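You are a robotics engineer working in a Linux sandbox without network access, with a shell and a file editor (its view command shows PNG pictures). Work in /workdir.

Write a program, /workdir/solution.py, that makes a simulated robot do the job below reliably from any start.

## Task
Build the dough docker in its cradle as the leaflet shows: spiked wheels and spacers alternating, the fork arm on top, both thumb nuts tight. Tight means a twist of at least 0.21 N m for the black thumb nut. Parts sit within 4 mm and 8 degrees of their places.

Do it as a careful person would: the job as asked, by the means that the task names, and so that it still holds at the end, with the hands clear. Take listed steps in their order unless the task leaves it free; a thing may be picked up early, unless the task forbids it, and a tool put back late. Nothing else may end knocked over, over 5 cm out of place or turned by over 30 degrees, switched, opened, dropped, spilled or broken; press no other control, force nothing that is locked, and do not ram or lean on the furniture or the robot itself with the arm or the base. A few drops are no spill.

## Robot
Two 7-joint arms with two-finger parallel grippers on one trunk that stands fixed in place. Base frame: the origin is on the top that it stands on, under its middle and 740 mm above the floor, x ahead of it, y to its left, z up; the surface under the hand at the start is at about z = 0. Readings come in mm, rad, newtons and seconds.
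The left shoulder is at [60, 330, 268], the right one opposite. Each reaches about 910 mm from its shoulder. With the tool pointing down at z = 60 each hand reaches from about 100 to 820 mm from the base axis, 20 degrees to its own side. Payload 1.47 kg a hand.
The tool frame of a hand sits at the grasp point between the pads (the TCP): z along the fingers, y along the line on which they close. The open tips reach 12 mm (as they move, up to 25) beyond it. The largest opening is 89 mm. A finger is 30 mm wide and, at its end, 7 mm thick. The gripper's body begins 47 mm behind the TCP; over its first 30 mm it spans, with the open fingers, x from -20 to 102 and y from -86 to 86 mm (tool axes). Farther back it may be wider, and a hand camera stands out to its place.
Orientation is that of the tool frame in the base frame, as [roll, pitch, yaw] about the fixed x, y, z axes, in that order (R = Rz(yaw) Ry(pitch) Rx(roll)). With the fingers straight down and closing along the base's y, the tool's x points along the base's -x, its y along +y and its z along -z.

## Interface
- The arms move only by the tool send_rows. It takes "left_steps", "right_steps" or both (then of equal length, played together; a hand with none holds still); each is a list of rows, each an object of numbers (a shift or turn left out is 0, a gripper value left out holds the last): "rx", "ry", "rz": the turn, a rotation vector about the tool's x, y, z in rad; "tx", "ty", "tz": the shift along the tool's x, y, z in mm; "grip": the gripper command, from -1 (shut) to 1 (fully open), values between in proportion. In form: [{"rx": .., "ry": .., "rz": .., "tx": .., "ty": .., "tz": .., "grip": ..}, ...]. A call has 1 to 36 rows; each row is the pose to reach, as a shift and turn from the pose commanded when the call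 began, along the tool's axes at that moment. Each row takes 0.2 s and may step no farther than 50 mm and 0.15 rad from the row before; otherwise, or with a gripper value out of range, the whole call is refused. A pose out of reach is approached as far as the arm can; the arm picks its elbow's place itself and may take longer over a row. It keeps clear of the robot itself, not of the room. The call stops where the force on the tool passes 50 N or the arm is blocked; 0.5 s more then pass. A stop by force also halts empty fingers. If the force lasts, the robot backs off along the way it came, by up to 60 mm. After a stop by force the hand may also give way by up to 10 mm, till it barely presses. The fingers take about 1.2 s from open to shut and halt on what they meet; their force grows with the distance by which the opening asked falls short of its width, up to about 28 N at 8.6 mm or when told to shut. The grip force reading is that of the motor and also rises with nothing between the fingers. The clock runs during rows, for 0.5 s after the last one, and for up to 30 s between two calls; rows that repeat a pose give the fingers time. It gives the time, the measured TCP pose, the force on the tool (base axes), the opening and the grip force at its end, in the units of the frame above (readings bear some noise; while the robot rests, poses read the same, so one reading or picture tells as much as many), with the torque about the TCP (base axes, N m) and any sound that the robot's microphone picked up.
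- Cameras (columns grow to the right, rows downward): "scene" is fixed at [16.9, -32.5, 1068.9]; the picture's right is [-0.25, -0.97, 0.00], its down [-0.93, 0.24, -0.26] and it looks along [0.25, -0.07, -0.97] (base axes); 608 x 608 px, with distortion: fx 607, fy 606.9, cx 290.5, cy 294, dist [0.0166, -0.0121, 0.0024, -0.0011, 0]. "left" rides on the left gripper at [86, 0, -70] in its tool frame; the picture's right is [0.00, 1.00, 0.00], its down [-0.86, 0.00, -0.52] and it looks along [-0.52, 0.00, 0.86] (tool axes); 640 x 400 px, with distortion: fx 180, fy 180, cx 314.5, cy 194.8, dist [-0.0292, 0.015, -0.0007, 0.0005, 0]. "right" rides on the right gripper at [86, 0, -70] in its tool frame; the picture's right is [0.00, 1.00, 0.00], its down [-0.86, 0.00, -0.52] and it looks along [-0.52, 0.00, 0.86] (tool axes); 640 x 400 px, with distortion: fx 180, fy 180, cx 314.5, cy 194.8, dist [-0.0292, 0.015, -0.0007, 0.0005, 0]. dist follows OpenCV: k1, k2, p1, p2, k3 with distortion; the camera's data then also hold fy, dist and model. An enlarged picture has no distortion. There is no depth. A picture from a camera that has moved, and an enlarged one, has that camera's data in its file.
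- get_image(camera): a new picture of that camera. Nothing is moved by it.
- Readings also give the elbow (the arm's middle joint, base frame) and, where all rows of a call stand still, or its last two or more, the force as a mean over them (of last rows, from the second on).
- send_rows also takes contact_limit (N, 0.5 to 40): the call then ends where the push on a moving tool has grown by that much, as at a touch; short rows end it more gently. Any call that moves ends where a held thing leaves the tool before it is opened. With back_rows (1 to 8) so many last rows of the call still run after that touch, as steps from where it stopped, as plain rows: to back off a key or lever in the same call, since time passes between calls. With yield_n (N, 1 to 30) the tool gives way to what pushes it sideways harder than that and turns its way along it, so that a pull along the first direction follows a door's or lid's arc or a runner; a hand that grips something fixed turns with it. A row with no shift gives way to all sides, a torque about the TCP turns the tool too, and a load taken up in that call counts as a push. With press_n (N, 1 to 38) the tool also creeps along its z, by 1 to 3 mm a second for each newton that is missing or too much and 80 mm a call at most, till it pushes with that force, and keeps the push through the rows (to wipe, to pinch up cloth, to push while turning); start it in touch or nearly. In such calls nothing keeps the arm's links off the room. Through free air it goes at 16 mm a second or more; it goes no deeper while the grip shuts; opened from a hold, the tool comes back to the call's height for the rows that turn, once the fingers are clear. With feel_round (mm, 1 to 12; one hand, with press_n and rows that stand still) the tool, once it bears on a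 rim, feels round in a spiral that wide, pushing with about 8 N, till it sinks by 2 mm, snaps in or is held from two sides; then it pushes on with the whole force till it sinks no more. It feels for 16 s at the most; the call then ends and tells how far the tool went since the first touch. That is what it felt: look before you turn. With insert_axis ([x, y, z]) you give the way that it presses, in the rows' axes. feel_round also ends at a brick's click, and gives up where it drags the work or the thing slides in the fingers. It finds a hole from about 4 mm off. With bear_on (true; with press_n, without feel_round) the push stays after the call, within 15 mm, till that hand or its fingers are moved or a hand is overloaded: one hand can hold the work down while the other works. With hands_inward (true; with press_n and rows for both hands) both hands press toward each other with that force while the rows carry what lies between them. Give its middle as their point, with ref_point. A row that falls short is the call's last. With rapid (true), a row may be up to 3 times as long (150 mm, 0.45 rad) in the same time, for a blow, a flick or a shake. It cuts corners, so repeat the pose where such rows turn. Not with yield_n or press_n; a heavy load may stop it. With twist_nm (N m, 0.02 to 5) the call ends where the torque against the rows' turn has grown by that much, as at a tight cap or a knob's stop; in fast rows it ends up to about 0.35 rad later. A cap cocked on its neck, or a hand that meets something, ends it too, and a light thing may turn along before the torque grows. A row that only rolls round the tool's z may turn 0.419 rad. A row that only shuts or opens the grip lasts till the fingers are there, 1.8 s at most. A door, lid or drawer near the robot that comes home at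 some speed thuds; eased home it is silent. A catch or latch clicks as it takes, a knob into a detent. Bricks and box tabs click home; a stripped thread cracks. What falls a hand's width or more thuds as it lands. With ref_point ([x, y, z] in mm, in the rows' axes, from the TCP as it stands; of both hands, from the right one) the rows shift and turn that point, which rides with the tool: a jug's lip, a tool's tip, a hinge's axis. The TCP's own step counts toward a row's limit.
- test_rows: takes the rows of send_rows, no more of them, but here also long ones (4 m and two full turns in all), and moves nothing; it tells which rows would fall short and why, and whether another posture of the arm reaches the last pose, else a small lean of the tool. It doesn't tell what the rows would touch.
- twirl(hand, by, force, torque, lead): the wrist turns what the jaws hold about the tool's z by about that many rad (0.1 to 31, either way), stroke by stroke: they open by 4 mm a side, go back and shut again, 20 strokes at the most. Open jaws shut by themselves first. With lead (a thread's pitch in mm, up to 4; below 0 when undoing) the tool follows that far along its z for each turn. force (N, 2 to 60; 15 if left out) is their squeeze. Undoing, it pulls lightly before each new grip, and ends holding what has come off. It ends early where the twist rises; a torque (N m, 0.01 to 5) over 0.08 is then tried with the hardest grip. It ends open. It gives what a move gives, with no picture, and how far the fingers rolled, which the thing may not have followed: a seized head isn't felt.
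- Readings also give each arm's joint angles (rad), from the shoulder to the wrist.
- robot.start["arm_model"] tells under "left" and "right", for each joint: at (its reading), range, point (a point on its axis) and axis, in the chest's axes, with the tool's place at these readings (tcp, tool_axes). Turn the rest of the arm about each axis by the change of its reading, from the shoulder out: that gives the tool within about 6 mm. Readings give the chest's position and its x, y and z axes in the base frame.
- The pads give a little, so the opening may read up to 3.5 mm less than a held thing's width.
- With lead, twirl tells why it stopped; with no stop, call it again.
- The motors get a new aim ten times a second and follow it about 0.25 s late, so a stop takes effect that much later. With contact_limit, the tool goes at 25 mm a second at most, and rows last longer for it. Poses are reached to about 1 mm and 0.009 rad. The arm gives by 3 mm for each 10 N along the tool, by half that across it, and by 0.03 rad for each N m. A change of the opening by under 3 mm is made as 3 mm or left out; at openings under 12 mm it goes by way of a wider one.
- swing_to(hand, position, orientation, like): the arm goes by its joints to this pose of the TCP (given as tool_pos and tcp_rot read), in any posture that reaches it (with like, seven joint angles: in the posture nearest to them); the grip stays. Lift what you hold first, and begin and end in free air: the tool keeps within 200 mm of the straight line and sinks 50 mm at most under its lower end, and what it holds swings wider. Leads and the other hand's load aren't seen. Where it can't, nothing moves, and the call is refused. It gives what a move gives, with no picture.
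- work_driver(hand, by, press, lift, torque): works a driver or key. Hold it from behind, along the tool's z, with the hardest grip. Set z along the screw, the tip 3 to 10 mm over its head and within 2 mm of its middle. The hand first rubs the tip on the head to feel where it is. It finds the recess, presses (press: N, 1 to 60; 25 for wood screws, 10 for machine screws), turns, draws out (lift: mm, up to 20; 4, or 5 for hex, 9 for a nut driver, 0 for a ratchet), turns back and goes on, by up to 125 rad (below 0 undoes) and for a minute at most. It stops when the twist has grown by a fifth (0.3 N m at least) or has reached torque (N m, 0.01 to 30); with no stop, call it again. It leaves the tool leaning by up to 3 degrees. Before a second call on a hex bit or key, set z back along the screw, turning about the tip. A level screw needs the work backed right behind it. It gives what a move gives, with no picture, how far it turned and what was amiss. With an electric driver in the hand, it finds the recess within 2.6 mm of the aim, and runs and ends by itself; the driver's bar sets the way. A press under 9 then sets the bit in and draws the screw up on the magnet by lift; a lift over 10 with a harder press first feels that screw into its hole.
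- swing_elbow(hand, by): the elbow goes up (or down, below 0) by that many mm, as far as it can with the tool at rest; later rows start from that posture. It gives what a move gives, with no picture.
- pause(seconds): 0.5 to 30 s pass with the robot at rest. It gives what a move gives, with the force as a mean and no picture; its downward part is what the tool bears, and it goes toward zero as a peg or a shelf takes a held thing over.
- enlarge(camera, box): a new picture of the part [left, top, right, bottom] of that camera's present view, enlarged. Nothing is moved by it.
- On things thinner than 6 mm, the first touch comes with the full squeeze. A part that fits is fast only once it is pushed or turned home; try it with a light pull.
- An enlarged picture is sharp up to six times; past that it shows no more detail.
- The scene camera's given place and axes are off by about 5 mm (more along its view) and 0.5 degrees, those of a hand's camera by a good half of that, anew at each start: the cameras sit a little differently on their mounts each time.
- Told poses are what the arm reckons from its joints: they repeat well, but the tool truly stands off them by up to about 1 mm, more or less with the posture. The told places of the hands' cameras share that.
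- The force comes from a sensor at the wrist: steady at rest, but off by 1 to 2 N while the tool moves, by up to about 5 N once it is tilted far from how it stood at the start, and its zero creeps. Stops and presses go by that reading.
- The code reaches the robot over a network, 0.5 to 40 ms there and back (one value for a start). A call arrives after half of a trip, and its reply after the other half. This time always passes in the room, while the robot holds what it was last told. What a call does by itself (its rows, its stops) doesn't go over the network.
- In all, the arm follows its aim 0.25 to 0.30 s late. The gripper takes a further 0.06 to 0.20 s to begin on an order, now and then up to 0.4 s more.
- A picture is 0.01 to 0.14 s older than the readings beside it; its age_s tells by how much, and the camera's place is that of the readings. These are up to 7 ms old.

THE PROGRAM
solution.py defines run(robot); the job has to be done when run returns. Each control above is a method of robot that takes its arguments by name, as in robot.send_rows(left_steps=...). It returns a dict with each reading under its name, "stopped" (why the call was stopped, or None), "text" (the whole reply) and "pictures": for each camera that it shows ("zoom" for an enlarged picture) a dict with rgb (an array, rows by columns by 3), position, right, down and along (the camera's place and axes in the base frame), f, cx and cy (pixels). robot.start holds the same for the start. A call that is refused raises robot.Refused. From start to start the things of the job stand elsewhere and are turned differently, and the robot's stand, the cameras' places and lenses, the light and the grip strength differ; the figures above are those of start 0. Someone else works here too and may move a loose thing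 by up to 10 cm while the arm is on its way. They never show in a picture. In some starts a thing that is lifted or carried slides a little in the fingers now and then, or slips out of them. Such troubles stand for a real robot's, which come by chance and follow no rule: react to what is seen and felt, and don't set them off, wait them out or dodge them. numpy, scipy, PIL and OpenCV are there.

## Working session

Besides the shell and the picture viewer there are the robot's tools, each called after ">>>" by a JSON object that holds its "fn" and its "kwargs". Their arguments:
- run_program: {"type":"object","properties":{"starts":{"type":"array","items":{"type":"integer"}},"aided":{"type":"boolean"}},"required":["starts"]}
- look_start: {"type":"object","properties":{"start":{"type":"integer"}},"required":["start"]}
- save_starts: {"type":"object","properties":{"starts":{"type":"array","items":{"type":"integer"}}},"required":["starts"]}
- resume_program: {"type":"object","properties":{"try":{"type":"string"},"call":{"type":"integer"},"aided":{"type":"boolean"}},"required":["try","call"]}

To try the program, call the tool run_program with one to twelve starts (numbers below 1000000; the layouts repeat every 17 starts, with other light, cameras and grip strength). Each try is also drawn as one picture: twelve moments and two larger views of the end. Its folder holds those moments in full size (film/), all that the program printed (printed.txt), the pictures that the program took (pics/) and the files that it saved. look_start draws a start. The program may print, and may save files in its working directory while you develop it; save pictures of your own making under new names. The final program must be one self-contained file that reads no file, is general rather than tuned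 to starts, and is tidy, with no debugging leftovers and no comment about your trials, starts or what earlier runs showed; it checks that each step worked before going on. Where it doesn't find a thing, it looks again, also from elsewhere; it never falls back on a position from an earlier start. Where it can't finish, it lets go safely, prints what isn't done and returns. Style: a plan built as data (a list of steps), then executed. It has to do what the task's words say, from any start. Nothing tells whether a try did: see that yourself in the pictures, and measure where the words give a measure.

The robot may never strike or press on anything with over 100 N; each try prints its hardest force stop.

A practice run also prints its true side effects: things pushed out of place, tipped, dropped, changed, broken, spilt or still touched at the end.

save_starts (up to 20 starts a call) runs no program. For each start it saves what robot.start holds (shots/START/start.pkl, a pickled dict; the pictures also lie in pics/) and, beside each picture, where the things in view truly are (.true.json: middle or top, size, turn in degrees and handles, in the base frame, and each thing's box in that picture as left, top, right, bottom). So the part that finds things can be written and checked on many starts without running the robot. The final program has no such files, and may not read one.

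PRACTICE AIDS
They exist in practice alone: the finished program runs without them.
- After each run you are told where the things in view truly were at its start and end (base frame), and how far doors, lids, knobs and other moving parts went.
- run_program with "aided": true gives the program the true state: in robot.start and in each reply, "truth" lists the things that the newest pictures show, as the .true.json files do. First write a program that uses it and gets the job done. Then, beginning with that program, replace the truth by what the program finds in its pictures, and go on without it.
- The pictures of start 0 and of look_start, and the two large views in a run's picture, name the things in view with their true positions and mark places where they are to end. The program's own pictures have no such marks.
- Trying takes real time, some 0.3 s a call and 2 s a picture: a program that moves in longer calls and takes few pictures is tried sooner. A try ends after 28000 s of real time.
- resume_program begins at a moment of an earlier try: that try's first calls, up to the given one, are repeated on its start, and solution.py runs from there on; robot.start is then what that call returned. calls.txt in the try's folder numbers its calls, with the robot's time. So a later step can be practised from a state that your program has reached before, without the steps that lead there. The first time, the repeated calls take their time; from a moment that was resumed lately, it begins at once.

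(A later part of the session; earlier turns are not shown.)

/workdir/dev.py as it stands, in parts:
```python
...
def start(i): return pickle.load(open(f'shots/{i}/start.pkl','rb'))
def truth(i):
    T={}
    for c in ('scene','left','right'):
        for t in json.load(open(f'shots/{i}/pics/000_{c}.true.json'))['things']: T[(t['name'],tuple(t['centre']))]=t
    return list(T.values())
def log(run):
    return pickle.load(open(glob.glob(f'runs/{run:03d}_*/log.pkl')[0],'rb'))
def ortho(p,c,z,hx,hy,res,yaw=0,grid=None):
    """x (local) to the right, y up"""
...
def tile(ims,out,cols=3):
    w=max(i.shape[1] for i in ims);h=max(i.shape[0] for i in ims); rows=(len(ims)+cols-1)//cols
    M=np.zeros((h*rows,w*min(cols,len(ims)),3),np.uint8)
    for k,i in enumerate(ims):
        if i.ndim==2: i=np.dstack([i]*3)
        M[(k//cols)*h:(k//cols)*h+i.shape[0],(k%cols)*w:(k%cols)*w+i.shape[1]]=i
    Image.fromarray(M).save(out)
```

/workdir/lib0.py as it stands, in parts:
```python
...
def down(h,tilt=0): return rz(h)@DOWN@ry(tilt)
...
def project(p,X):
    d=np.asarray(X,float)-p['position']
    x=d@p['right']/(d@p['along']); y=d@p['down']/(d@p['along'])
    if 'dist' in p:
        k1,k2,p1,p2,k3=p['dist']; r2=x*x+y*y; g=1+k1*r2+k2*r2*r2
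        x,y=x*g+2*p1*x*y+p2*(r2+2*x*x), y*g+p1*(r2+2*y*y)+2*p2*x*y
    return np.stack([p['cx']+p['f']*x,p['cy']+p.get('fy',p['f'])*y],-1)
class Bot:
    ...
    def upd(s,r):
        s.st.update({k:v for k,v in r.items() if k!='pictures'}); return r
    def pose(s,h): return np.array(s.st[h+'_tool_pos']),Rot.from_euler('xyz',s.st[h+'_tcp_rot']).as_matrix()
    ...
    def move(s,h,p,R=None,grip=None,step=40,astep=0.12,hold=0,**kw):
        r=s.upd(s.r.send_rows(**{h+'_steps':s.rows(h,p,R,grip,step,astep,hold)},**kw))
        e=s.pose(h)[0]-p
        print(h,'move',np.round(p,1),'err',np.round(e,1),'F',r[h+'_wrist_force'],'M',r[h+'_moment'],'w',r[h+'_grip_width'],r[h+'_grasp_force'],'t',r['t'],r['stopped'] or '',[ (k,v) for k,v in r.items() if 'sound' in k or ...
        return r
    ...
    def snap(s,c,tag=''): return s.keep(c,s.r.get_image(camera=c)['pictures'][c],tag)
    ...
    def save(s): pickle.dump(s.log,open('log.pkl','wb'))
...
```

View /workdir/v/a.png

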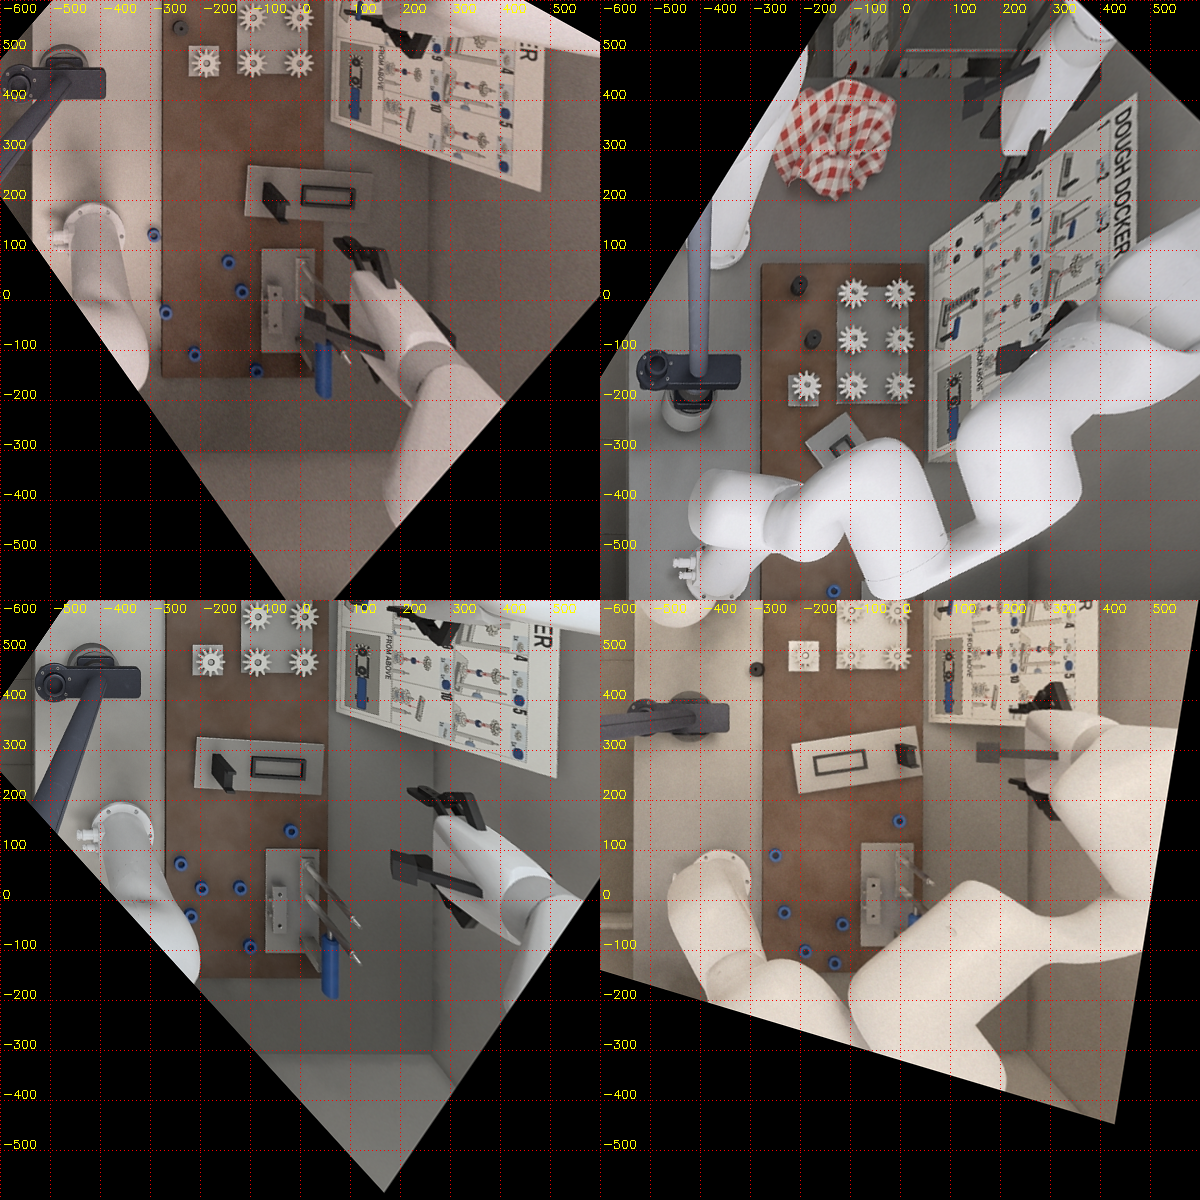

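```bash
cd /workdir; cat >> lib0.py <<'E'
class Kin:
    def __init__(s,start,h):
        m=start['arm_model'][h]; o=np.array(start['chest position']); s.h=h
        s.at=np.array(m['at']); s.lim=np.array(m['range']); s.pt=np.array(m['point'])+o; s.ax=np.array(m['axis']); s.ax/=np.linalg.norm(s.ax,axis=1)[:,None]
        s.tcp=np.array(m['tcp'])+o; s.R=Rot.from_matrix(np.array(m['tool_axes']).T).as_matrix(); s.sh=s.pt[0]; s.sg=s.ax[0,2]
    def fk(s,q):
        R=np.eye(3); t=np.zeros(3); P=[];A=[]
        for i in range(7):
            P.append(R@s.pt[i]+t); A.append(R@s.ax[i])
            Ri=cv2.Rodrigues(s.ax[i]*(q[i]-s.at[i]))[0]
            t=t+R@(s.pt[i]-Ri@s.pt[i]); R=R@Ri
        return R@s.tcp+t,R@s.R,np.array(P),np.array(A)
    def ik(s,p,R,q=None,q3=0.):
        if q is None:
            az=math.atan2(p[1]-s.sh[1],p[0]-s.sh[0]); q=np.array([s.sg*az,0,q3,2,0,1.2,0])
            Rq=s.fk(q)[1]; M=Rq.T@R; q[6]=s.sg*0+math.atan2(M[1,0],M[0,0])*np.sign(s.fk(q)[3][6]@Rq[:,2])
        q=np.array(q,float); free=[0,1,3,4,5,6]; q[2]=q3
        for it in range(60):
            pq,Rq,P,A=s.fk(q); e=np.r_[(p-pq)/300,cv2.Rodrigues(R@Rq.T)[0].ravel()]
            if np.abs(e).max()<1e-4: break
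            J=np.vstack([np.cross(A,pq-P).T/300,A.T])[:,free]
            d=np.linalg.solve(J.T@J+1e-4*np.eye(6),J.T@e); q[free]+=d*min(1,0.4/np.abs(d).max())
        else: return None
        q[6]=(q[6]+math.pi)%(2*math.pi)-math.pi
        return q
def swing(b,h,p,R,q=None,q3=0.):
    k=Kin(b.r.start,h); q=k.ik(np.array(p,float),R,q,q3)
    t=b.st['t']
    try: r=b.upd(b.r.swing_to(hand=h,position=list(map(float,p)),orientation=list(map(float,Rot.from_matrix(R).as_euler('xyz'))),like=list(map(float,q))))
    except b.r.Refused as e: print('refused',e,np.round(q,2)); return None
    P,Rr=b.pose(h)
    print(h,'swing',np.round(p),'err',np.round(P-p,1),np.round(Rot.from_matrix(Rr@R.T).as_rotvec(),3),'q',np.round(q,2),'dq',np.round(np.array(r[h+'_joint angles'])-q,2),'dt %.1f'%(r['t']-t),r['stopped'])
    return r
E
cat > e2.py <<'E'
def run(robot):
    b=Bot(robot)
    fr=np.array(b.truth('docker frame')[0]['centre'])
    r=swing(b,'left',[330,400,380],down(0.8)); print(r['text'])
    swing(b,'left',[330,400,380],down(0.8,0.5)); b.snap('left')
    swing(b,'left',[330,380,380],down(-0.1,0.5)); b.snap('left')
    swing(b,'left',[330,330,380],down(-1.57,0.3)); b.snap('left')
    swing(b,'right',[380,-330,380],down(-1.57)); 
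    swing(b,'right',[380,-330,380],down(-1.57,0.6)); b.snap('right')
    swing(b,'right',[380,-330,300],down(-2.2,0.5)); b.snap('right')
    swing(b,'right',[380,-230,300],down(-1.0,0.5)); b.snap('right')
    swing(b,'right',[400,-230,300],down(-0.3)); 
    for hd in (-1.5,-2.7,-3.9,-5.1,-3.9,-2.7,-1.5,-0.3):
        r=b.move('right',[400,-230,300],down(hd)); print(r['right_joint angles'],r['right_elbow'])
    for p in ([300,-400,200],[550,-200,250],[330,-50,200],[400,-230,300]):
        r=b.move('right',p,down(-1.5)); print(r['right_joint angles'],r['right_elbow'])
    b.save()
E
cat lib0.py e2.py > solution.py; python3 - <<'E'
from dev import *
from lib0 import *
np.set_printoptions(precision=3,suppress=True)
for h in ('left','right'):
    k=Kin(start(2),h)
    for i in (0,4,6):
        s=start(i); p,R,P,A=k.fk(s[h+'_joint angles']); print(p-s[h+'_tool_pos'])
    q=k.ik(np.array([400,k.sh[1],100.]),down(1.)); print(q); print(k.fk(q)[2],k.fk(q)[3])
print(down(0,0.5))
E
```

```text
[-0.553  0.762 -0.119]
[0.412 0.225 0.715]
[-0.226 -0.032  0.547]
[-0.    -0.212  0.     2.679  0.     0.675 -2.142]
[[ 59.8   330.1   268.1  ]
 [ 59.8   330.1   268.1  ]
 [ -1.913 330.101 554.517]
 [ 49.363 330.107 565.582]
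 [323.939 330.124 346.727]
 [323.939 330.124 346.727]
 [399.981 330.154 249.8  ]] [[ 0.     0.    -1.   ]
 [-0.     1.     0.   ]
 [ 0.211 -0.    -0.978]
 [-0.     1.     0.   ]
 [-0.625 -0.     0.78 ]
 [-0.     1.    -0.   ]
 [-0.    -0.     1.   ]]
[-0.434 -0.302  0.076]
[-0.269 -0.509  0.259]
[-0.114  0.408 -0.215]
[ 0.    -0.212  0.     2.678 -0.     0.676  2.142]
[[  59.8   -329.9    268.1  ]
 [  59.8   -329.9    268.1  ]
 [  -1.901 -329.927  554.571]
 [  49.485 -329.933  565.662]
 [ 324.088 -329.877  346.816]
 [ 324.088 -329.877  346.816]
 [ 400.047 -329.918  249.8  ]] [[ 0.     0.     1.   ]
 [-0.     1.     0.   ]
 [-0.211 -0.     0.978]
 [ 0.     1.     0.   ]
 [ 0.625  0.    -0.78 ]
 [-0.     1.    -0.   ]
 [ 0.     0.    -1.   ]]
[[-0.878  0.    -0.479]
 [ 0.     1.     0.   ]
 [ 0.479  0.    -0.878]]
```

>>> {"fn": "run_program", "kwargs": {"starts": [2], "aided": true}}

```text
start 2: the program ran to its end; ended at 54 s after 27 calls; force stops 0; side effects: none; picture: runs/005_start2/film.png
truly, at the start (base frame, mm): docker cradle middle [338.0, -102.0, 56.0], turned -113.0 degrees; docker frame middle [470.0, -365.0, 95.0], turned -90.0 degrees; spiked wheel middle [455.0, 120.0, 31.0], turned -90.0 degrees; spacer middle [488.0, -24.0, 19.0], turned 39.0 degrees; spiked wheel middle [455.0, 208.0, 31.0], turned -90.0 degrees; spacer middle [347.0, -434.0, 19.0], turned 180.0 degrees; spiked wheel middle [455.0, 296.0, 31.0], turned -90.0 degrees; spacer middle [325.0, -323.0, 19.0], turned -31.0 degrees; spiked wheel middle [365.0, 120.0, 31.0], turned -90.0 degrees; spacer middle [222.0, -339.0, 19.0], turned 160.0 degrees; spiked wheel middle [365.0, 208.0, 31.0], turned -90.0 degrees; spacer middle [247.0, -456.0, 19.0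], turned -166.0 degrees; spiked wheel middle [365.0, 296.0, 31.0], turned -90.0 degrees; spacer middle [276.0, -290.0, 19.0], turned 78.0 degrees; spiked wheel middle [275.0, 120.0, 31.0], turned -90.0 degrees; fork arm middle [411.0, -360.0, 29.0], turned -90.0 degrees
truly, at the end (base frame, mm): docker cradle middle [338.0, -102.0, 56.0], turned -113.0 degrees; docker frame middle [470.0, -365.0, 95.0], turned -90.0 degrees; spiked wheel middle [455.0, 120.0, 31.0], turned -90.0 degrees; spacer middle [488.0, -24.0, 19.0], turned 39.0 degrees; spiked wheel middle [455.0, 208.0, 31.0], turned -90.0 degrees; spacer middle [347.0, -434.0, 19.0], turned 180.0 degrees; spiked wheel middle [455.0, 296.0, 31.0], turned -90.0 degrees; spacer middle [325.0, -323.0, 19.0], turned -31.0 degrees; spiked wheel middle [365.0, 120.0, 31.0], turned -90.0 degrees; spacer middle [222.0, -339.0, 19.0], turned 160.0 degrees; spiked wheel middle [365.0, 208.0, 31.0], turned -90.0 degrees; spacer middle [247.0, -456.0, 19.0], turned -166.0 degrees; spiked wheel middle [365.0, 296.0, 31.0], turned -90.0 degrees; spacer middle [276.0, -290.0, 19.0], turned 78.0 degrees; spiked wheel middle [275.0, 120.0, 31.0], turned -90.0 degrees; fork arm middle [411.0, -360.0, 29.0], turned -90.0 degrees
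.   -0.31  0.    2.17  0.42  1.56 -2.2 ] dq [-0.01 -0.    0.    0.    0.   -0.   -0.  ] dt 1.6 None
right swing [ 400 -230  300] err [-0.1 -0.1  0. ] [0.002 0.001 0.001] q [ 0.29 -0.42  0.    2.24 -0.    1.32 -2.56] dq [ 0.01 -0.   -0.01  0.   -0.   -0.    0.  ] dt 1.2 None
right move [ 400 -230  300] err [-0.2 -0.1 -0.3] F [0.5, -0.2, 0.1] M [0.02, 0.09, 0.0] w 88.8 0.1 t 27.1  []
[0.103, -0.429, 0.152, 2.246, 0.065, 1.321, -1.414] [-15.0, -330.1, 556.0]
right move [ 400 -230  300] err [0.3 0.3 0.4] F [0.1, -0.5, 0.1] M [0.08, 0.02, 0.01] w 88.8 0.0 t 29.6  []
[-0.099, -0.447, 0.314, 2.239, 0.14, 1.333, -0.286] [-19.1, -306.2, 553.9]
right move [ 400 -230  300] err [ 0.  -0.3 -0.2] F [0.0, -0.6, -0.1] M [0.08, 0.02, 0.01] w 88.8 0.0 t 32.1  []
[-0.347, -0.501, 0.508, 2.241, 0.241, 1.349, 0.81] [-26.0, -272.0, 546.8]
right move [ 400 -230  300] err [-0.1 -0.3  0.3] F [0.1, -0.3, 0.0] M [0.03, 0.03, 0.01] w 88.8 0.1 t 34.9  []
[-0.623, -0.597, 0.705, 2.227, 0.375, 1.403, 1.885] [-27.1, -225.9, 532.8]
right move [ 400 -230  300] err [ 0.1  0.8 -0.5] F [0.1, -0.4, 0.4] M [0.06, 0.03, 0.01] w 88.8 0.1 t 37.6  []
[-0.353, -0.501, 0.515, 2.241, 0.244, 1.349, 0.812] [-25.8, -271.1, 547.1]
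right move [ 400 -230  300] err [-0.1  0.1  0.4] F [0.1, -0.5, 0.2] M [0.07, 0.02, 0.0] w 88.8 0.0 t 40.1  []
[-0.129, -0.454, 0.339, 2.241, 0.152, 1.335, -0.304] [-21.0, -301.9, 553.0]
right move [ 400 -230  300] err [ 0.1 -0.7 -0.2] F [0.0, -0.4, 0.1] M [0.07, 0.01, 0.0] w 88.8 0.0 t 42.6  []
[0.108, -0.429, 0.145, 2.244, 0.063, 1.323, -1.415] [-14.8, -331.0, 556.2]
right move [ 400 -230  300] err [ 0.1  0.4 -0.2] F [-0.4, -0.7, 0.4] M [0.09, -0.05, 0.01] w 88.8 0.2 t 45.3  []
[0.335, -0.422, -0.04, 2.244, -0.016, 1.319, -2.545] [-8.0, -356.0, 556.9]
right move [ 300 -400  200] err [-1.6  0.1  0.4] F [0.6, -0.4, 0.4] M [0.05, 0.09, 0.0] w 88.8 0.1 t 48.1  []
[-0.147, -0.803, -0.124, 2.77, -0.096, 1.173, -1.836] [-114.1, -311.1, 509.0]
right move [ 550 -200  250] err [ 1.1 -0.1 -1.5] F [0.3, -0.5, -0.1] M [0.07, 0.06, 0.0] w 88.8 0.1 t 50.4  []
[0.068, 0.119, 0.201, 1.841, -0.026, 1.187, -1.363] [144.9, -314.0, 552.9]
right move [330 -50 200] err [-0.1  0.   0.2] F [0.3, -0.5, 0.4] M [0.07, 0.06, 0.0] w 88.8 0.0 t 52.3  []
[0.319, -0.265, 0.461, 2.372, 0.133, 1.012, -0.944] [22.9, -318.2, 563.0]
right move [ 400 -230  300] err [ 0.4 -0.9 -0.4] F [0.2, -0.6, 0.2] M [0.07, 0.05, 0.0] w 88.8 0.0 t 54.0  []
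[0.138, -0.428, 0.119, 2.246, 0.052, 1.319, -1.407] [-14.0, -334.1, 556.0]
```

```bash
cd /workdir; grep -E "swing|refused" runs/005_start2/printed.txt; sed -n 2,12p runs/005_start2/printed.txt; python3 - <<'E'
from dev import *
L=log(5); tile([p['rgb'] for p in L],'v/a.png',3)
E
```

```text
left swing [330 400 380] err [-0.1  0.1  0.2] [-0.001 -0.001  0.002] q [-0.25 -0.65  0.    2.17  0.    1.62 -2.6 ] dq [ 0.05 -0.   -0.03 -0.   -0.02  0.    0.03] dt 6.8 None
left swing [330 400 380] err [ 0.2 -0.5  0.1] [0.007 0.    0.002] q [-0.43 -0.27  0.    1.88  0.19  2.   -2.73] dq [-0.01 -0.    0.01  0.   -0.   -0.    0.  ] dt 1.2 None
left swing [330 380 380] err [-0.1 -0.2 -0.2] [ 0.    -0.001 -0.005] q [-0.09 -0.25  0.    1.85 -0.1   2.03  2.93] dq [-0.03 -0.    0.03  0.    0.   -0.   -0.01] dt 7.0 None
left swing [330 330 380] err [-0.4  0.  -0.1] [ 0.004  0.002 -0.   ] q [ 0.27 -0.65  0.    2.19 -0.29  1.68  1.82] dq [-0.02 -0.    0.01  0.    0.    0.   -0.01] dt 2.0 None
right swing [ 380 -330  380] err [-0.5 -0.6  0. ] [-0.    -0.002 -0.003] q [-0.   -0.51  0.    2.08 -0.    1.57 -1.57] dq [ 0.02 -0.   -0.02  0.   -0.01 -0.    0.01] dt 1.9 None
right swing [ 380 -330  380] err [-0.1  0.2 -0.3] [-0.001  0.003  0.   ] q [-0.43 -0.42  0.    2.09  0.55  1.73 -1.98] dq [ 0.04  0.   -0.03 -0.   -0.01 -0.01  0.01] dt 1.3 None
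right swing [ 380 -330  300] err [0.1 0.4 0.3] [0.004 0.003 0.002] q [-0.31 -0.74  0.    2.56  0.51  1.2  -1.42] dq [-0.03  0.    0.02 -0.    0.02  0.01 -0.01] dt 1.4 None
right swing [ 380 -230  300] err [ 0.4  0.5 -0.1] [ 0.002 -0.003 -0.   ] q [ 0.   -0.31  0.    2.17  0.42  1.56 -2.2 ] dq [-0.01 -0.    0.    0.    0.   -0.   -0.  ] dt 1.6 None
right swing [ 400 -230  300] err [-0.1 -0.1  0. ] [0.002 0.001 0.001] q [ 0.29 -0.42  0.    2.24 -0.    1.32 -2.56] dq [ 0.01 -0.   -0.01  0.   -0.   -0.    0.  ] dt 1.2 None
t: 6.8
left_tool_pos: [329.9, 400.1, 380.2]
left_tcp_rot: [-3.14, 0.0, -2.34]
left_wrist_force: [0.1, 0.3, 0.3]
left_moment: [-0.04, 0.01, 0.0]
left_grip_width: 88.8
left_grasp_force: 0.2
left_joint angles: [-0.201, -0.651, -0.033, 2.173, -0.019, 1.618, -2.569]
left_elbow: [-73.9, 304.9, 533.0]
right_tool_pos: [389.1, -45.7, 296.0]
right_tcp_rot: [-3.139, 0.0, -3.141]
```

View /workdir/v/a.png

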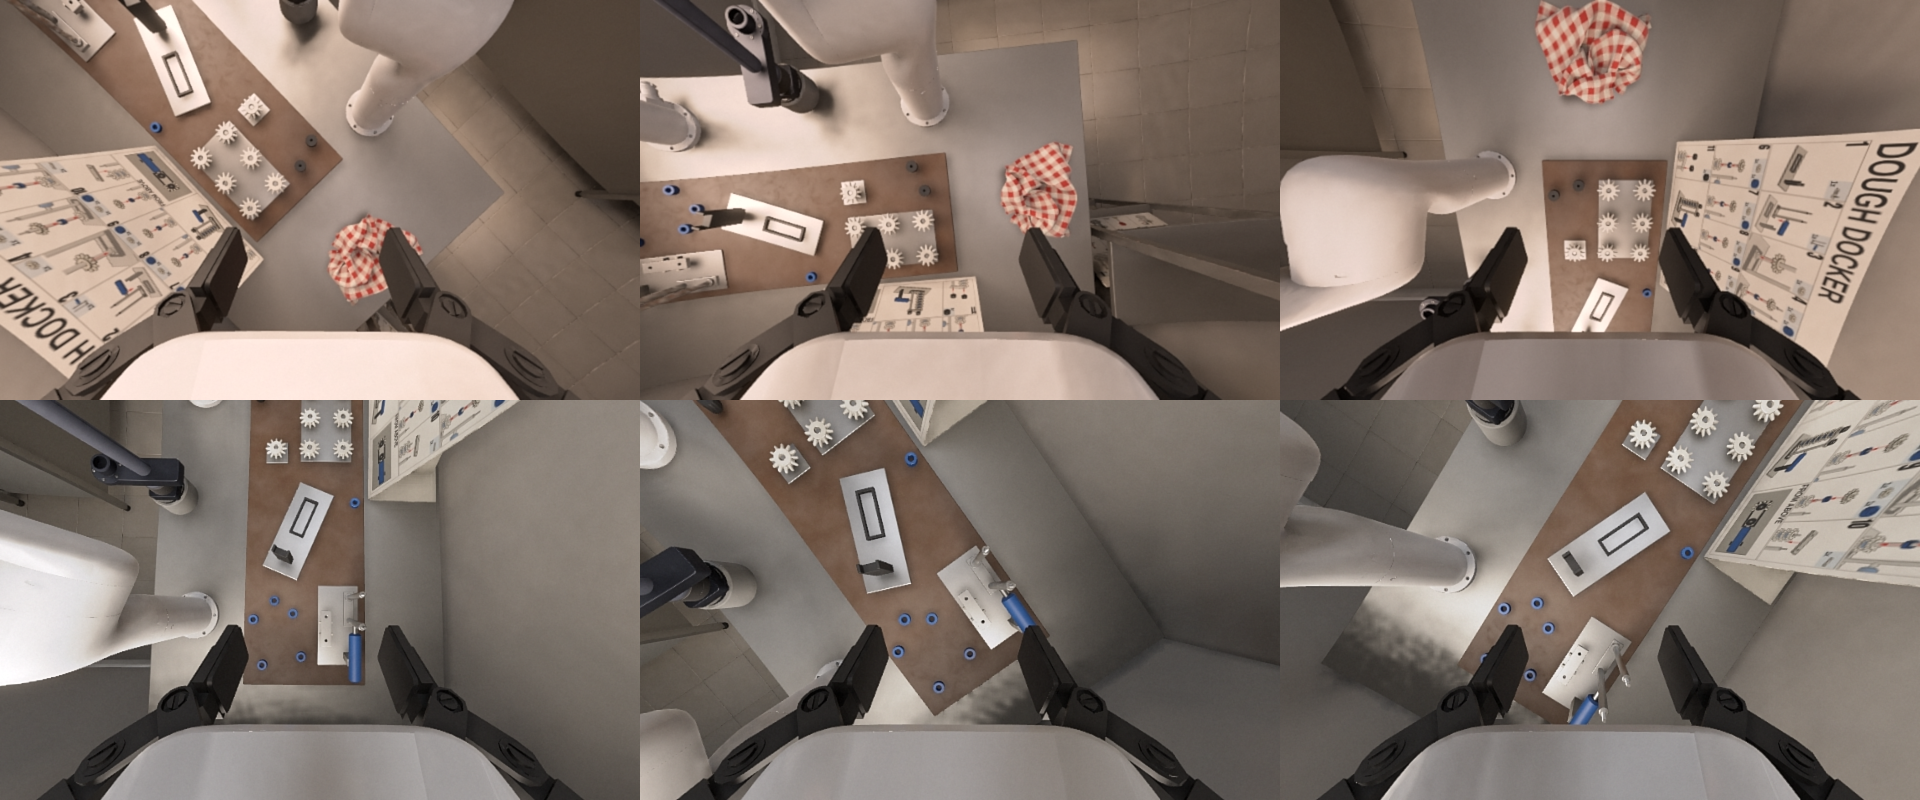

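```bash
cd /workdir; cat > e2.py <<'E'
def run(robot):
    b=Bot(robot)
    swing(b,'left',[300,330,380],down(-1.2)); 
    swing(b,'right',[380,-230,300],down(-1.57,-0.7)); b.snap('right')
    swing(b,'right',[250,-400,400],down(-1.57,-0.6)); b.snap('right')
    swing(b,'right',[400,-330,200],down(-1.57,-0.9)); b.snap('right')
    swing(b,'right',[450,-200,330],down(-5.2,-0.6)); b.snap('right')
    swing(b,'left',[330,400,380],down(1.2,-0.6)); b.snap('left')
    swing(b,'left',[330,100,380],down(-2.8,-0.6)); b.snap('left')
    b.save()
E
cat lib0.py e2.py > solution.py
```

```text
(no output)
```

>>> {"fn": "run_program", "kwargs": {"starts": [2]}}

```text
start 2: the program ran to its end; ended at 20 s after 13 calls; force stops 0; side effects: none; picture: runs/006_start2/film.png
truly, at the start (base frame, mm): docker cradle middle [338.0, -102.0, 56.0], turned -113.0 degrees; docker frame middle [470.0, -365.0, 95.0], turned -90.0 degrees; spiked wheel middle [455.0, 120.0, 31.0], turned -90.0 degrees; spacer middle [488.0, -24.0, 19.0], turned 39.0 degrees; spiked wheel middle [455.0, 208.0, 31.0], turned -90.0 degrees; spacer middle [347.0, -434.0, 19.0], turned 180.0 degrees; spiked wheel middle [455.0, 296.0, 31.0], turned -90.0 degrees; spacer middle [325.0, -323.0, 19.0], turned -31.0 degrees; spiked wheel middle [365.0, 120.0, 31.0], turned -90.0 degrees; spacer middle [222.0, -339.0, 19.0], turned 160.0 degrees; spiked wheel middle [365.0, 208.0, 31.0], turned -90.0 degrees; spacer middle [247.0, -456.0, 19.0], turned -166.0 degrees; spiked wheel middle [365.0, 296.0, 31.0], turned -90.0 degrees; spacer middle [276.0, -290.0, 19.0], turned 78.0 degrees; spiked wheel middle [275.0, 120.0, 31.0], turned -90.0 degrees; fork arm middle [411.0, -360.0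, 29.0], turned -90.0 degrees
truly, at the end (base frame, mm): docker cradle middle [338.0, -102.0, 56.0], turned -113.0 degrees; docker frame middle [470.0, -365.0, 95.0], turned -90.0 degrees; spiked wheel middle [455.0, 120.0, 31.0], turned -90.0 degrees; spacer middle [488.0, -24.0, 19.0], turned 39.0 degrees; spiked wheel middle [455.0, 208.0, 31.0], turned -90.0 degrees; spacer middle [347.0, -434.0, 19.0], turned 180.0 degrees; spiked wheel middle [455.0, 296.0, 31.0], turned -90.0 degrees; spacer middle [325.0, -323.0, 19.0], turned -31.0 degrees; spiked wheel middle [365.0, 120.0, 31.0], turned -90.0 degrees; spacer middle [222.0, -339.0, 19.0], turned 160.0 degrees; spiked wheel middle [365.0, 208.0, 31.0], turned -90.0 degrees; spacer middle [247.0, -456.0, 19.0], turned -166.0 degrees; spiked wheel middle [365.0, 296.0, 31.0], turned -90.0 degrees; spacer middle [276.0, -290.0, 19.0], turned 78.0 degrees; spiked wheel middle [275.0, 120.0, 31.0], turned -90.0 degrees; fork arm middle [411.0, -360.0, 29.0], turned -90.0 degrees
left swing [300 330 380] err [-0.2  0.3 -0.2] [-0.005 -0.004 -0.001] q [ 0.   -0.78  0.    2.24  0.    1.68  1.94] dq [ 0.   -0.   -0.01  0.   -0.   -0.    0.  ] dt 1.9 None
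right swing [ 380 -230  300] err [ 0.3 -0.1 -0.5] [ 0.004 -0.    -0.   ] q [ 0.69 -0.19  0.    2.11 -0.52  1.7  -0.82] dq [-0.09 -0.    0.08  0.    0.01 -0.01 -0.01] dt 2.6 None
right swing [ 250 -400  400] err [-0.3  0.1 -0.2] [-0.002 -0.003 -0.001] q [ 0.42 -0.91  0.    2.34 -0.58  1.93 -1.3 ] dq [-0. -0.  0.  0. -0. -0. -0.] dt 1.6 None
right swing [ 400 -330  200] err [0.1 0.1 0.2] [-0.001 -0.001 -0.001] q [ 0.5  -0.11  0.    2.4  -0.77  1.44 -0.73] dq [-0.03 -0.    0.03  0.    0.   -0.   -0.  ] dt 1.7 None
right swing [ 450 -200  330] err [0.1 0.3 0. ] [-0.005  0.002 -0.002] q [ 0.09 -0.51  0.    2.39  0.6   1.    1.89] dq [ 0.    0.    0.   -0.   -0.    0.    0.01] dt 3.8 None
left swing [330 400 380] err [-0.1  0.  -0.2] [-0.003  0.001  0.   ] q [ 0.26 -0.87  0.    2.43 -0.6   1.52 -1.67] dq [ 0.01  0.   -0.01 -0.   -0.    0.01  0.  ] dt 4.8 None
left swing [330 100 380] err [ 0.4 -0.1 -0.1] [0.001 0.    0.002] q [ 0.4  -0.1   0.    1.75  0.42  1.92  0.8 ] dq [-0.04  0.    0.04 -0.    0.    0.   -0.  ] dt 3.5 None
```

```bash
cd /workdir; python3 - <<'E'
from dev import *
L=log(6); tile([p['rgb'] for p in L],'v/a.png',3)
E
```

```text
(no output)
```

View /workdir/v/a.png

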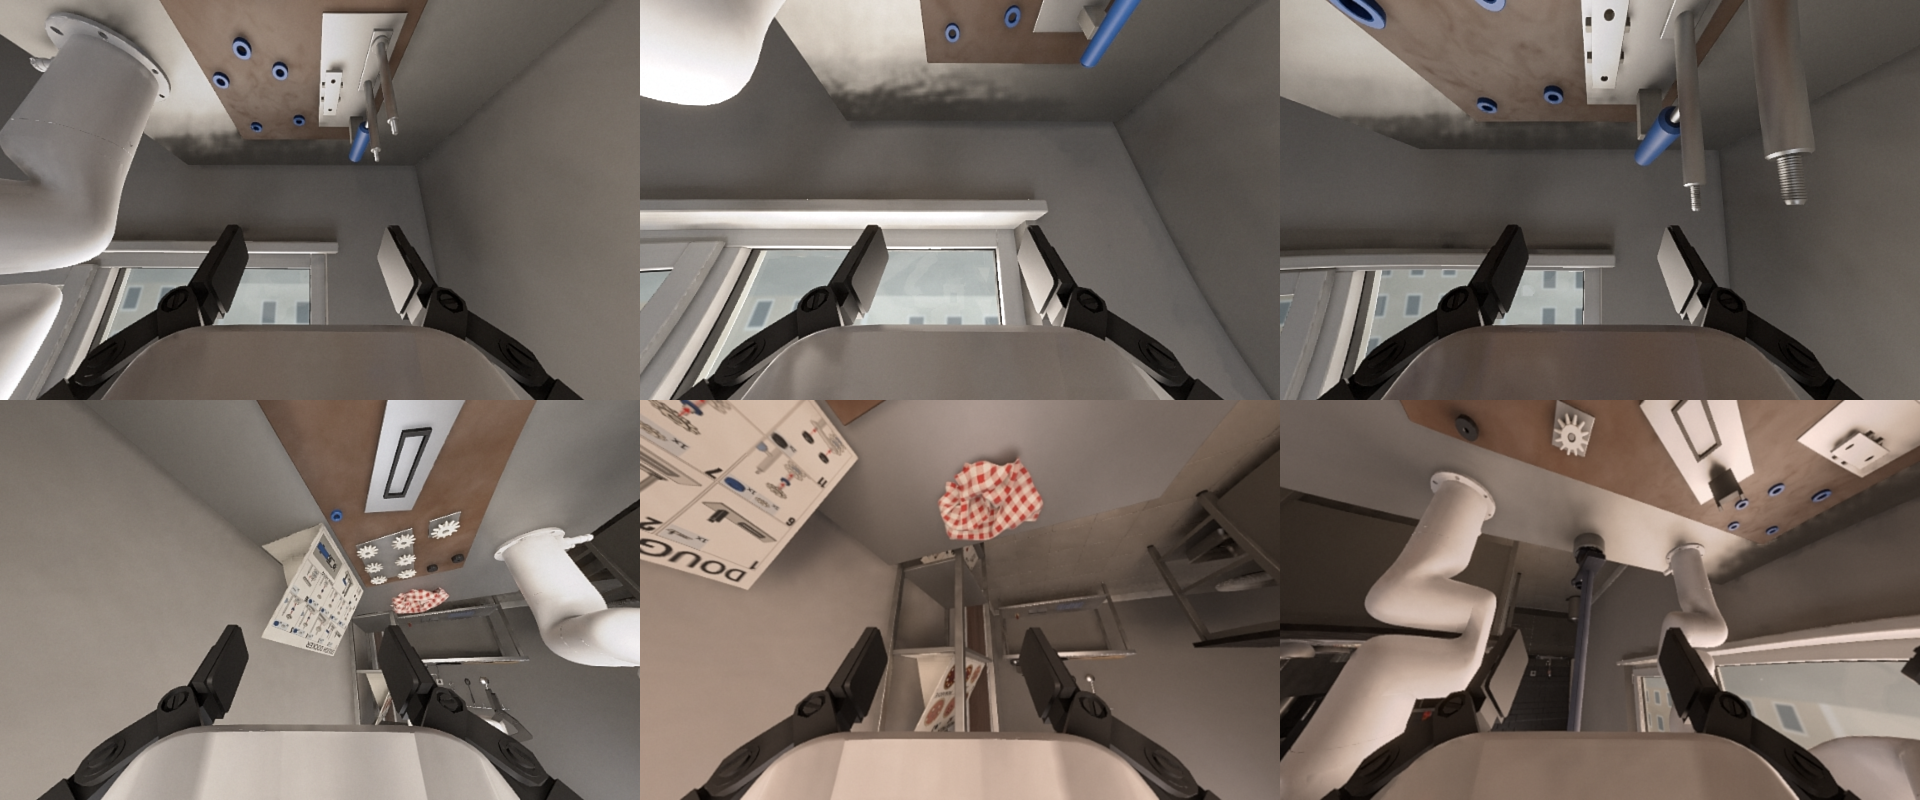

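```bash
cd /workdir; cat >> dev.py <<'E'
def ray(p,u,v):
    K=np.array([[p['f'],0,p['cx']],[0,p.get('fy',p['f']),p['cy']],[0,0,1]])
    x,y=cv2.undistortPoints(np.array([[[u,v]]],float),K,np.array(p.get('dist',np.zeros(5)),float)).ravel()
    d=x*p['right']+y*p['down']+p['along']; return p['position'],d/np.linalg.norm(d)
def tri(*obs):
    A=np.zeros((3,3));b=np.zeros(3)
    for p,u,v in obs:
        o,d=ray(p,u,v); M=np.eye(3)-np.outer(d,d); A+=M;b+=M@o
    X=np.linalg.solve(A,b); return X.round(1),[np.round(project(p,X)-(u,v),1).tolist() for p,u,v in obs]
def onz(p,u,v,z):
    o,d=ray(p,u,v); return (o+d*(z-o[2])/d[2]).round(1)
E
python3 - <<'E'
from dev import *
L=log(6); M=log(5); s=start(2)['pictures']
print('sill',tri((L[0],337,243),(L[1],406,201),(L[2],335,256)))
print('corner',onz(L[1],474,122,0),onz(L[1],207,121,0))
print('hinge',tri((L[0],100,266),(L[1],85,240)))
print('leaf top right',tri((s['scene'],259,75),(L[3],262,236)))
print('leaf top left',tri((s['scene'],8,98),(L[3],334,256),(L[4],110,189),(M[2],636,129)))
print('leaf bot right',tri((s['scene'],273,221),(L[3],324,122),(M[3],369,98)))
print('leaf bot left',tri((s['scene'],57,249),(L[4],217,57),(M[2],396,142)))
print('rack',onz(L[4],250,165,0),onz(L[4],522,97,0))
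E
cat > e2.py <<'E'
def run(robot):
    b=Bot(robot)
    swing(b,'left',[300,330,380],down(-1.2)); 
    swing(b,'right',[250,-420,400],down(-2.4,-0.7)); b.snap('right')
    swing(b,'right',[200,-450,300],down(-2.4,-0.5)); b.snap('right')
    swing(b,'right',[300,-450,550],down(-2.4,-0.5)); b.snap('right')
    b.save()
E
cat lib0.py e2.py > solution.py
```

```text
sill (array([ 446.4, -643.5,  262.7]), [[0.6, 0.4], [-0.4, -0.4], [-0.5, -0.1]])
corner [ 721.2 -676.8    0. ] [ -59.7 -671.9    0. ]
hinge (array([-301.5, -728. ,  328.6]), [[-0.5, 0.2], [0.7, -0.1]])
leaf top right (array([673.8, -16.6, 262.1]), [[-0.4, 1.1], [-0.8, 0.5]])
leaf top left (array([685.9, 409.7, 259.6]), [[-6.3, 3.5], [-0.3, -0.6], [-4.9, -3.6], [15.6, 1.8]])
leaf bot right (array([525.6, -13.5,  16.9]), [[-0.0, 1.7], [-0.6, 2.5], [-0.2, 1.6]])
leaf bot left (array([535.3, 414. ,   6.7]), [[-1.2, 0.7], [-0.3, -1.3], [0.8, 0.2]])
rack [727.1 744.7   0. ] [-66.1 746.3   0. ]
```

>>> {"fn": "run_program", "kwargs": {"starts": [2], "aided": true}}

```text
start 2: the program ran to its end; ended at 8 s after 7 calls; force stops 0; side effects: none; picture: runs/007_start2/film.png
truly, at the start (base frame, mm): docker cradle middle [338.0, -102.0, 56.0], turned -113.0 degrees; docker frame middle [470.0, -365.0, 95.0], turned -90.0 degrees; spiked wheel middle [455.0, 120.0, 31.0], turned -90.0 degrees; spacer middle [488.0, -24.0, 19.0], turned 39.0 degrees; spiked wheel middle [455.0, 208.0, 31.0], turned -90.0 degrees; spacer middle [347.0, -434.0, 19.0], turned 180.0 degrees; spiked wheel middle [455.0, 296.0, 31.0], turned -90.0 degrees; spacer middle [325.0, -323.0, 19.0], turned -31.0 degrees; spiked wheel middle [365.0, 120.0, 31.0], turned -90.0 degrees; spacer middle [222.0,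 -339.0, 19.0], turned 160.0 degrees; spiked wheel middle [365.0, 208.0, 31.0], turned -90.0 degrees; spacer middle [247.0, -456.0, 19.0], turned -166.0 degrees; spiked wheel middle [365.0, 296.0, 31.0], turned -90.0 degrees; spacer middle [276.0, -290.0, 19.0], turned 78.0 degrees; spiked wheel middle [275.0, 120.0, 31.0], turned -90.0 degrees; fork arm middle [411.0, -360.0, 29.0], turned -90.0 degrees
truly, at the end (base frame, mm): docker cradle middle [338.0, -102.0, 56.0], turned -113.0 degrees; docker frame middle [470.0, -365.0, 95.0], turned -90.0 degrees; spiked wheel middle [455.0, 120.0, 31.0], turned -90.0 degrees; spacer middle [488.0, -24.0, 19.0], turned 39.0 degrees; spiked wheel middle [455.0, 208.0, 31.0], turned -90.0 degrees; spacer middle [347.0, -434.0, 19.0], turned 180.0 degrees; spiked wheel middle [455.0, 296.0, 31.0], turned -90.0 degrees; spacer middle [325.0, -323.0, 19.0], turned -31.0 degrees; spiked wheel middle [365.0, 120.0, 31.0], turned -90.0 degrees; spacer middle [222.0, -339.0, 19.0], turned 160.0 degrees; spiked wheel middle [365.0, 208.0, 31.0], turned -90.0 degrees; spacer middle [247.0, -456.0, 19.0], turned -166.0 degrees; spiked wheel middle [365.0, 296.0, 31.0], turned -90.0 degrees; spacer middle [276.0, -290.0, 19.0], turned 78.0 degrees; spiked wheel middle [275.0, 120.0, 31.0], turned -90.0 degrees; fork arm middle [411.0, -360.0, 29.0], turned -90.0 degrees
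left swing [300 330 380] err [-0.3  0.2  0.2] [ 0.002 -0.001 -0.003] q [ 0.   -0.78  0.    2.24  0.    1.68  1.94] dq [ 0. -0.  0. -0. -0.  0.  0.] dt 1.8 None
right swing [ 250 -420  400] err [-0.6  0.1 -0.4] [ 0.    -0.002 -0.001] q [ 0.11 -0.52  0.    2.1  -0.46  2.11 -0.76] dq [-0.01 -0.    0.01  0.    0.   -0.   -0.  ] dt 2.6 None
right swing [ 200 -450  300] err [ 0.1 -0.4 -0.2] [-0.002  0.003 -0.004] q [-0.15 -0.87  0.    2.54 -0.39  1.78 -0.91] dq [-0.01  0.    0.    0.   -0.   -0.   -0.  ] dt 1.2 None
right swing [ 300 -450  550] err [-0.2  0.3 -0.2] [-0.005 -0.003  0.003] q [-0.05 -0.23  0.    1.35 -0.49  2.33 -1.07] dq [-0.01 -0.01  0.01  0.01 -0.   -0.01 -0.  ] dt 2.1 None
```

```bash
cd /workdir; python3 - <<'E'
from dev import *
L=log(7); tile([p['rgb'] for p in L],'v/a.png',3)
E
```

```text
(no output)
```

View /workdir/v/a.png

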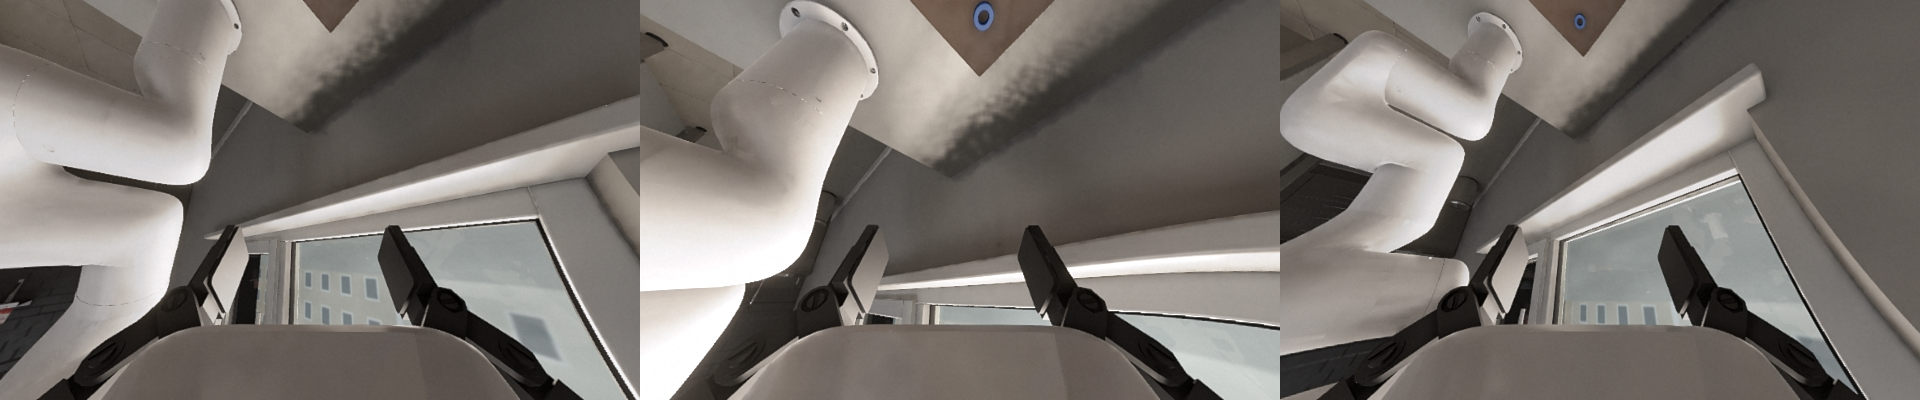

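```bash
cd /workdir; python3 - <<'E'
from dev import *
L=log(4)
y=np.radians(-113)
a=ortho(L[9],(338,-102),27,135,60,0.2,yaw=y,grid=20)
b=ortho(L[9],(338,-102),97,135,30,0.2,yaw=y,grid=20)
c=ortho(L[7],(470,-365),96,135,25,0.2,yaw=-np.pi/2,grid=20)
d=ortho(L[7],(470,-365),24,135,80,0.2,yaw=-np.pi/2,grid=20)[200:]
Image.fromarray(np.vstack([a,b,c,d])).save('v/a.png')
E
```

```text
(no output)
```

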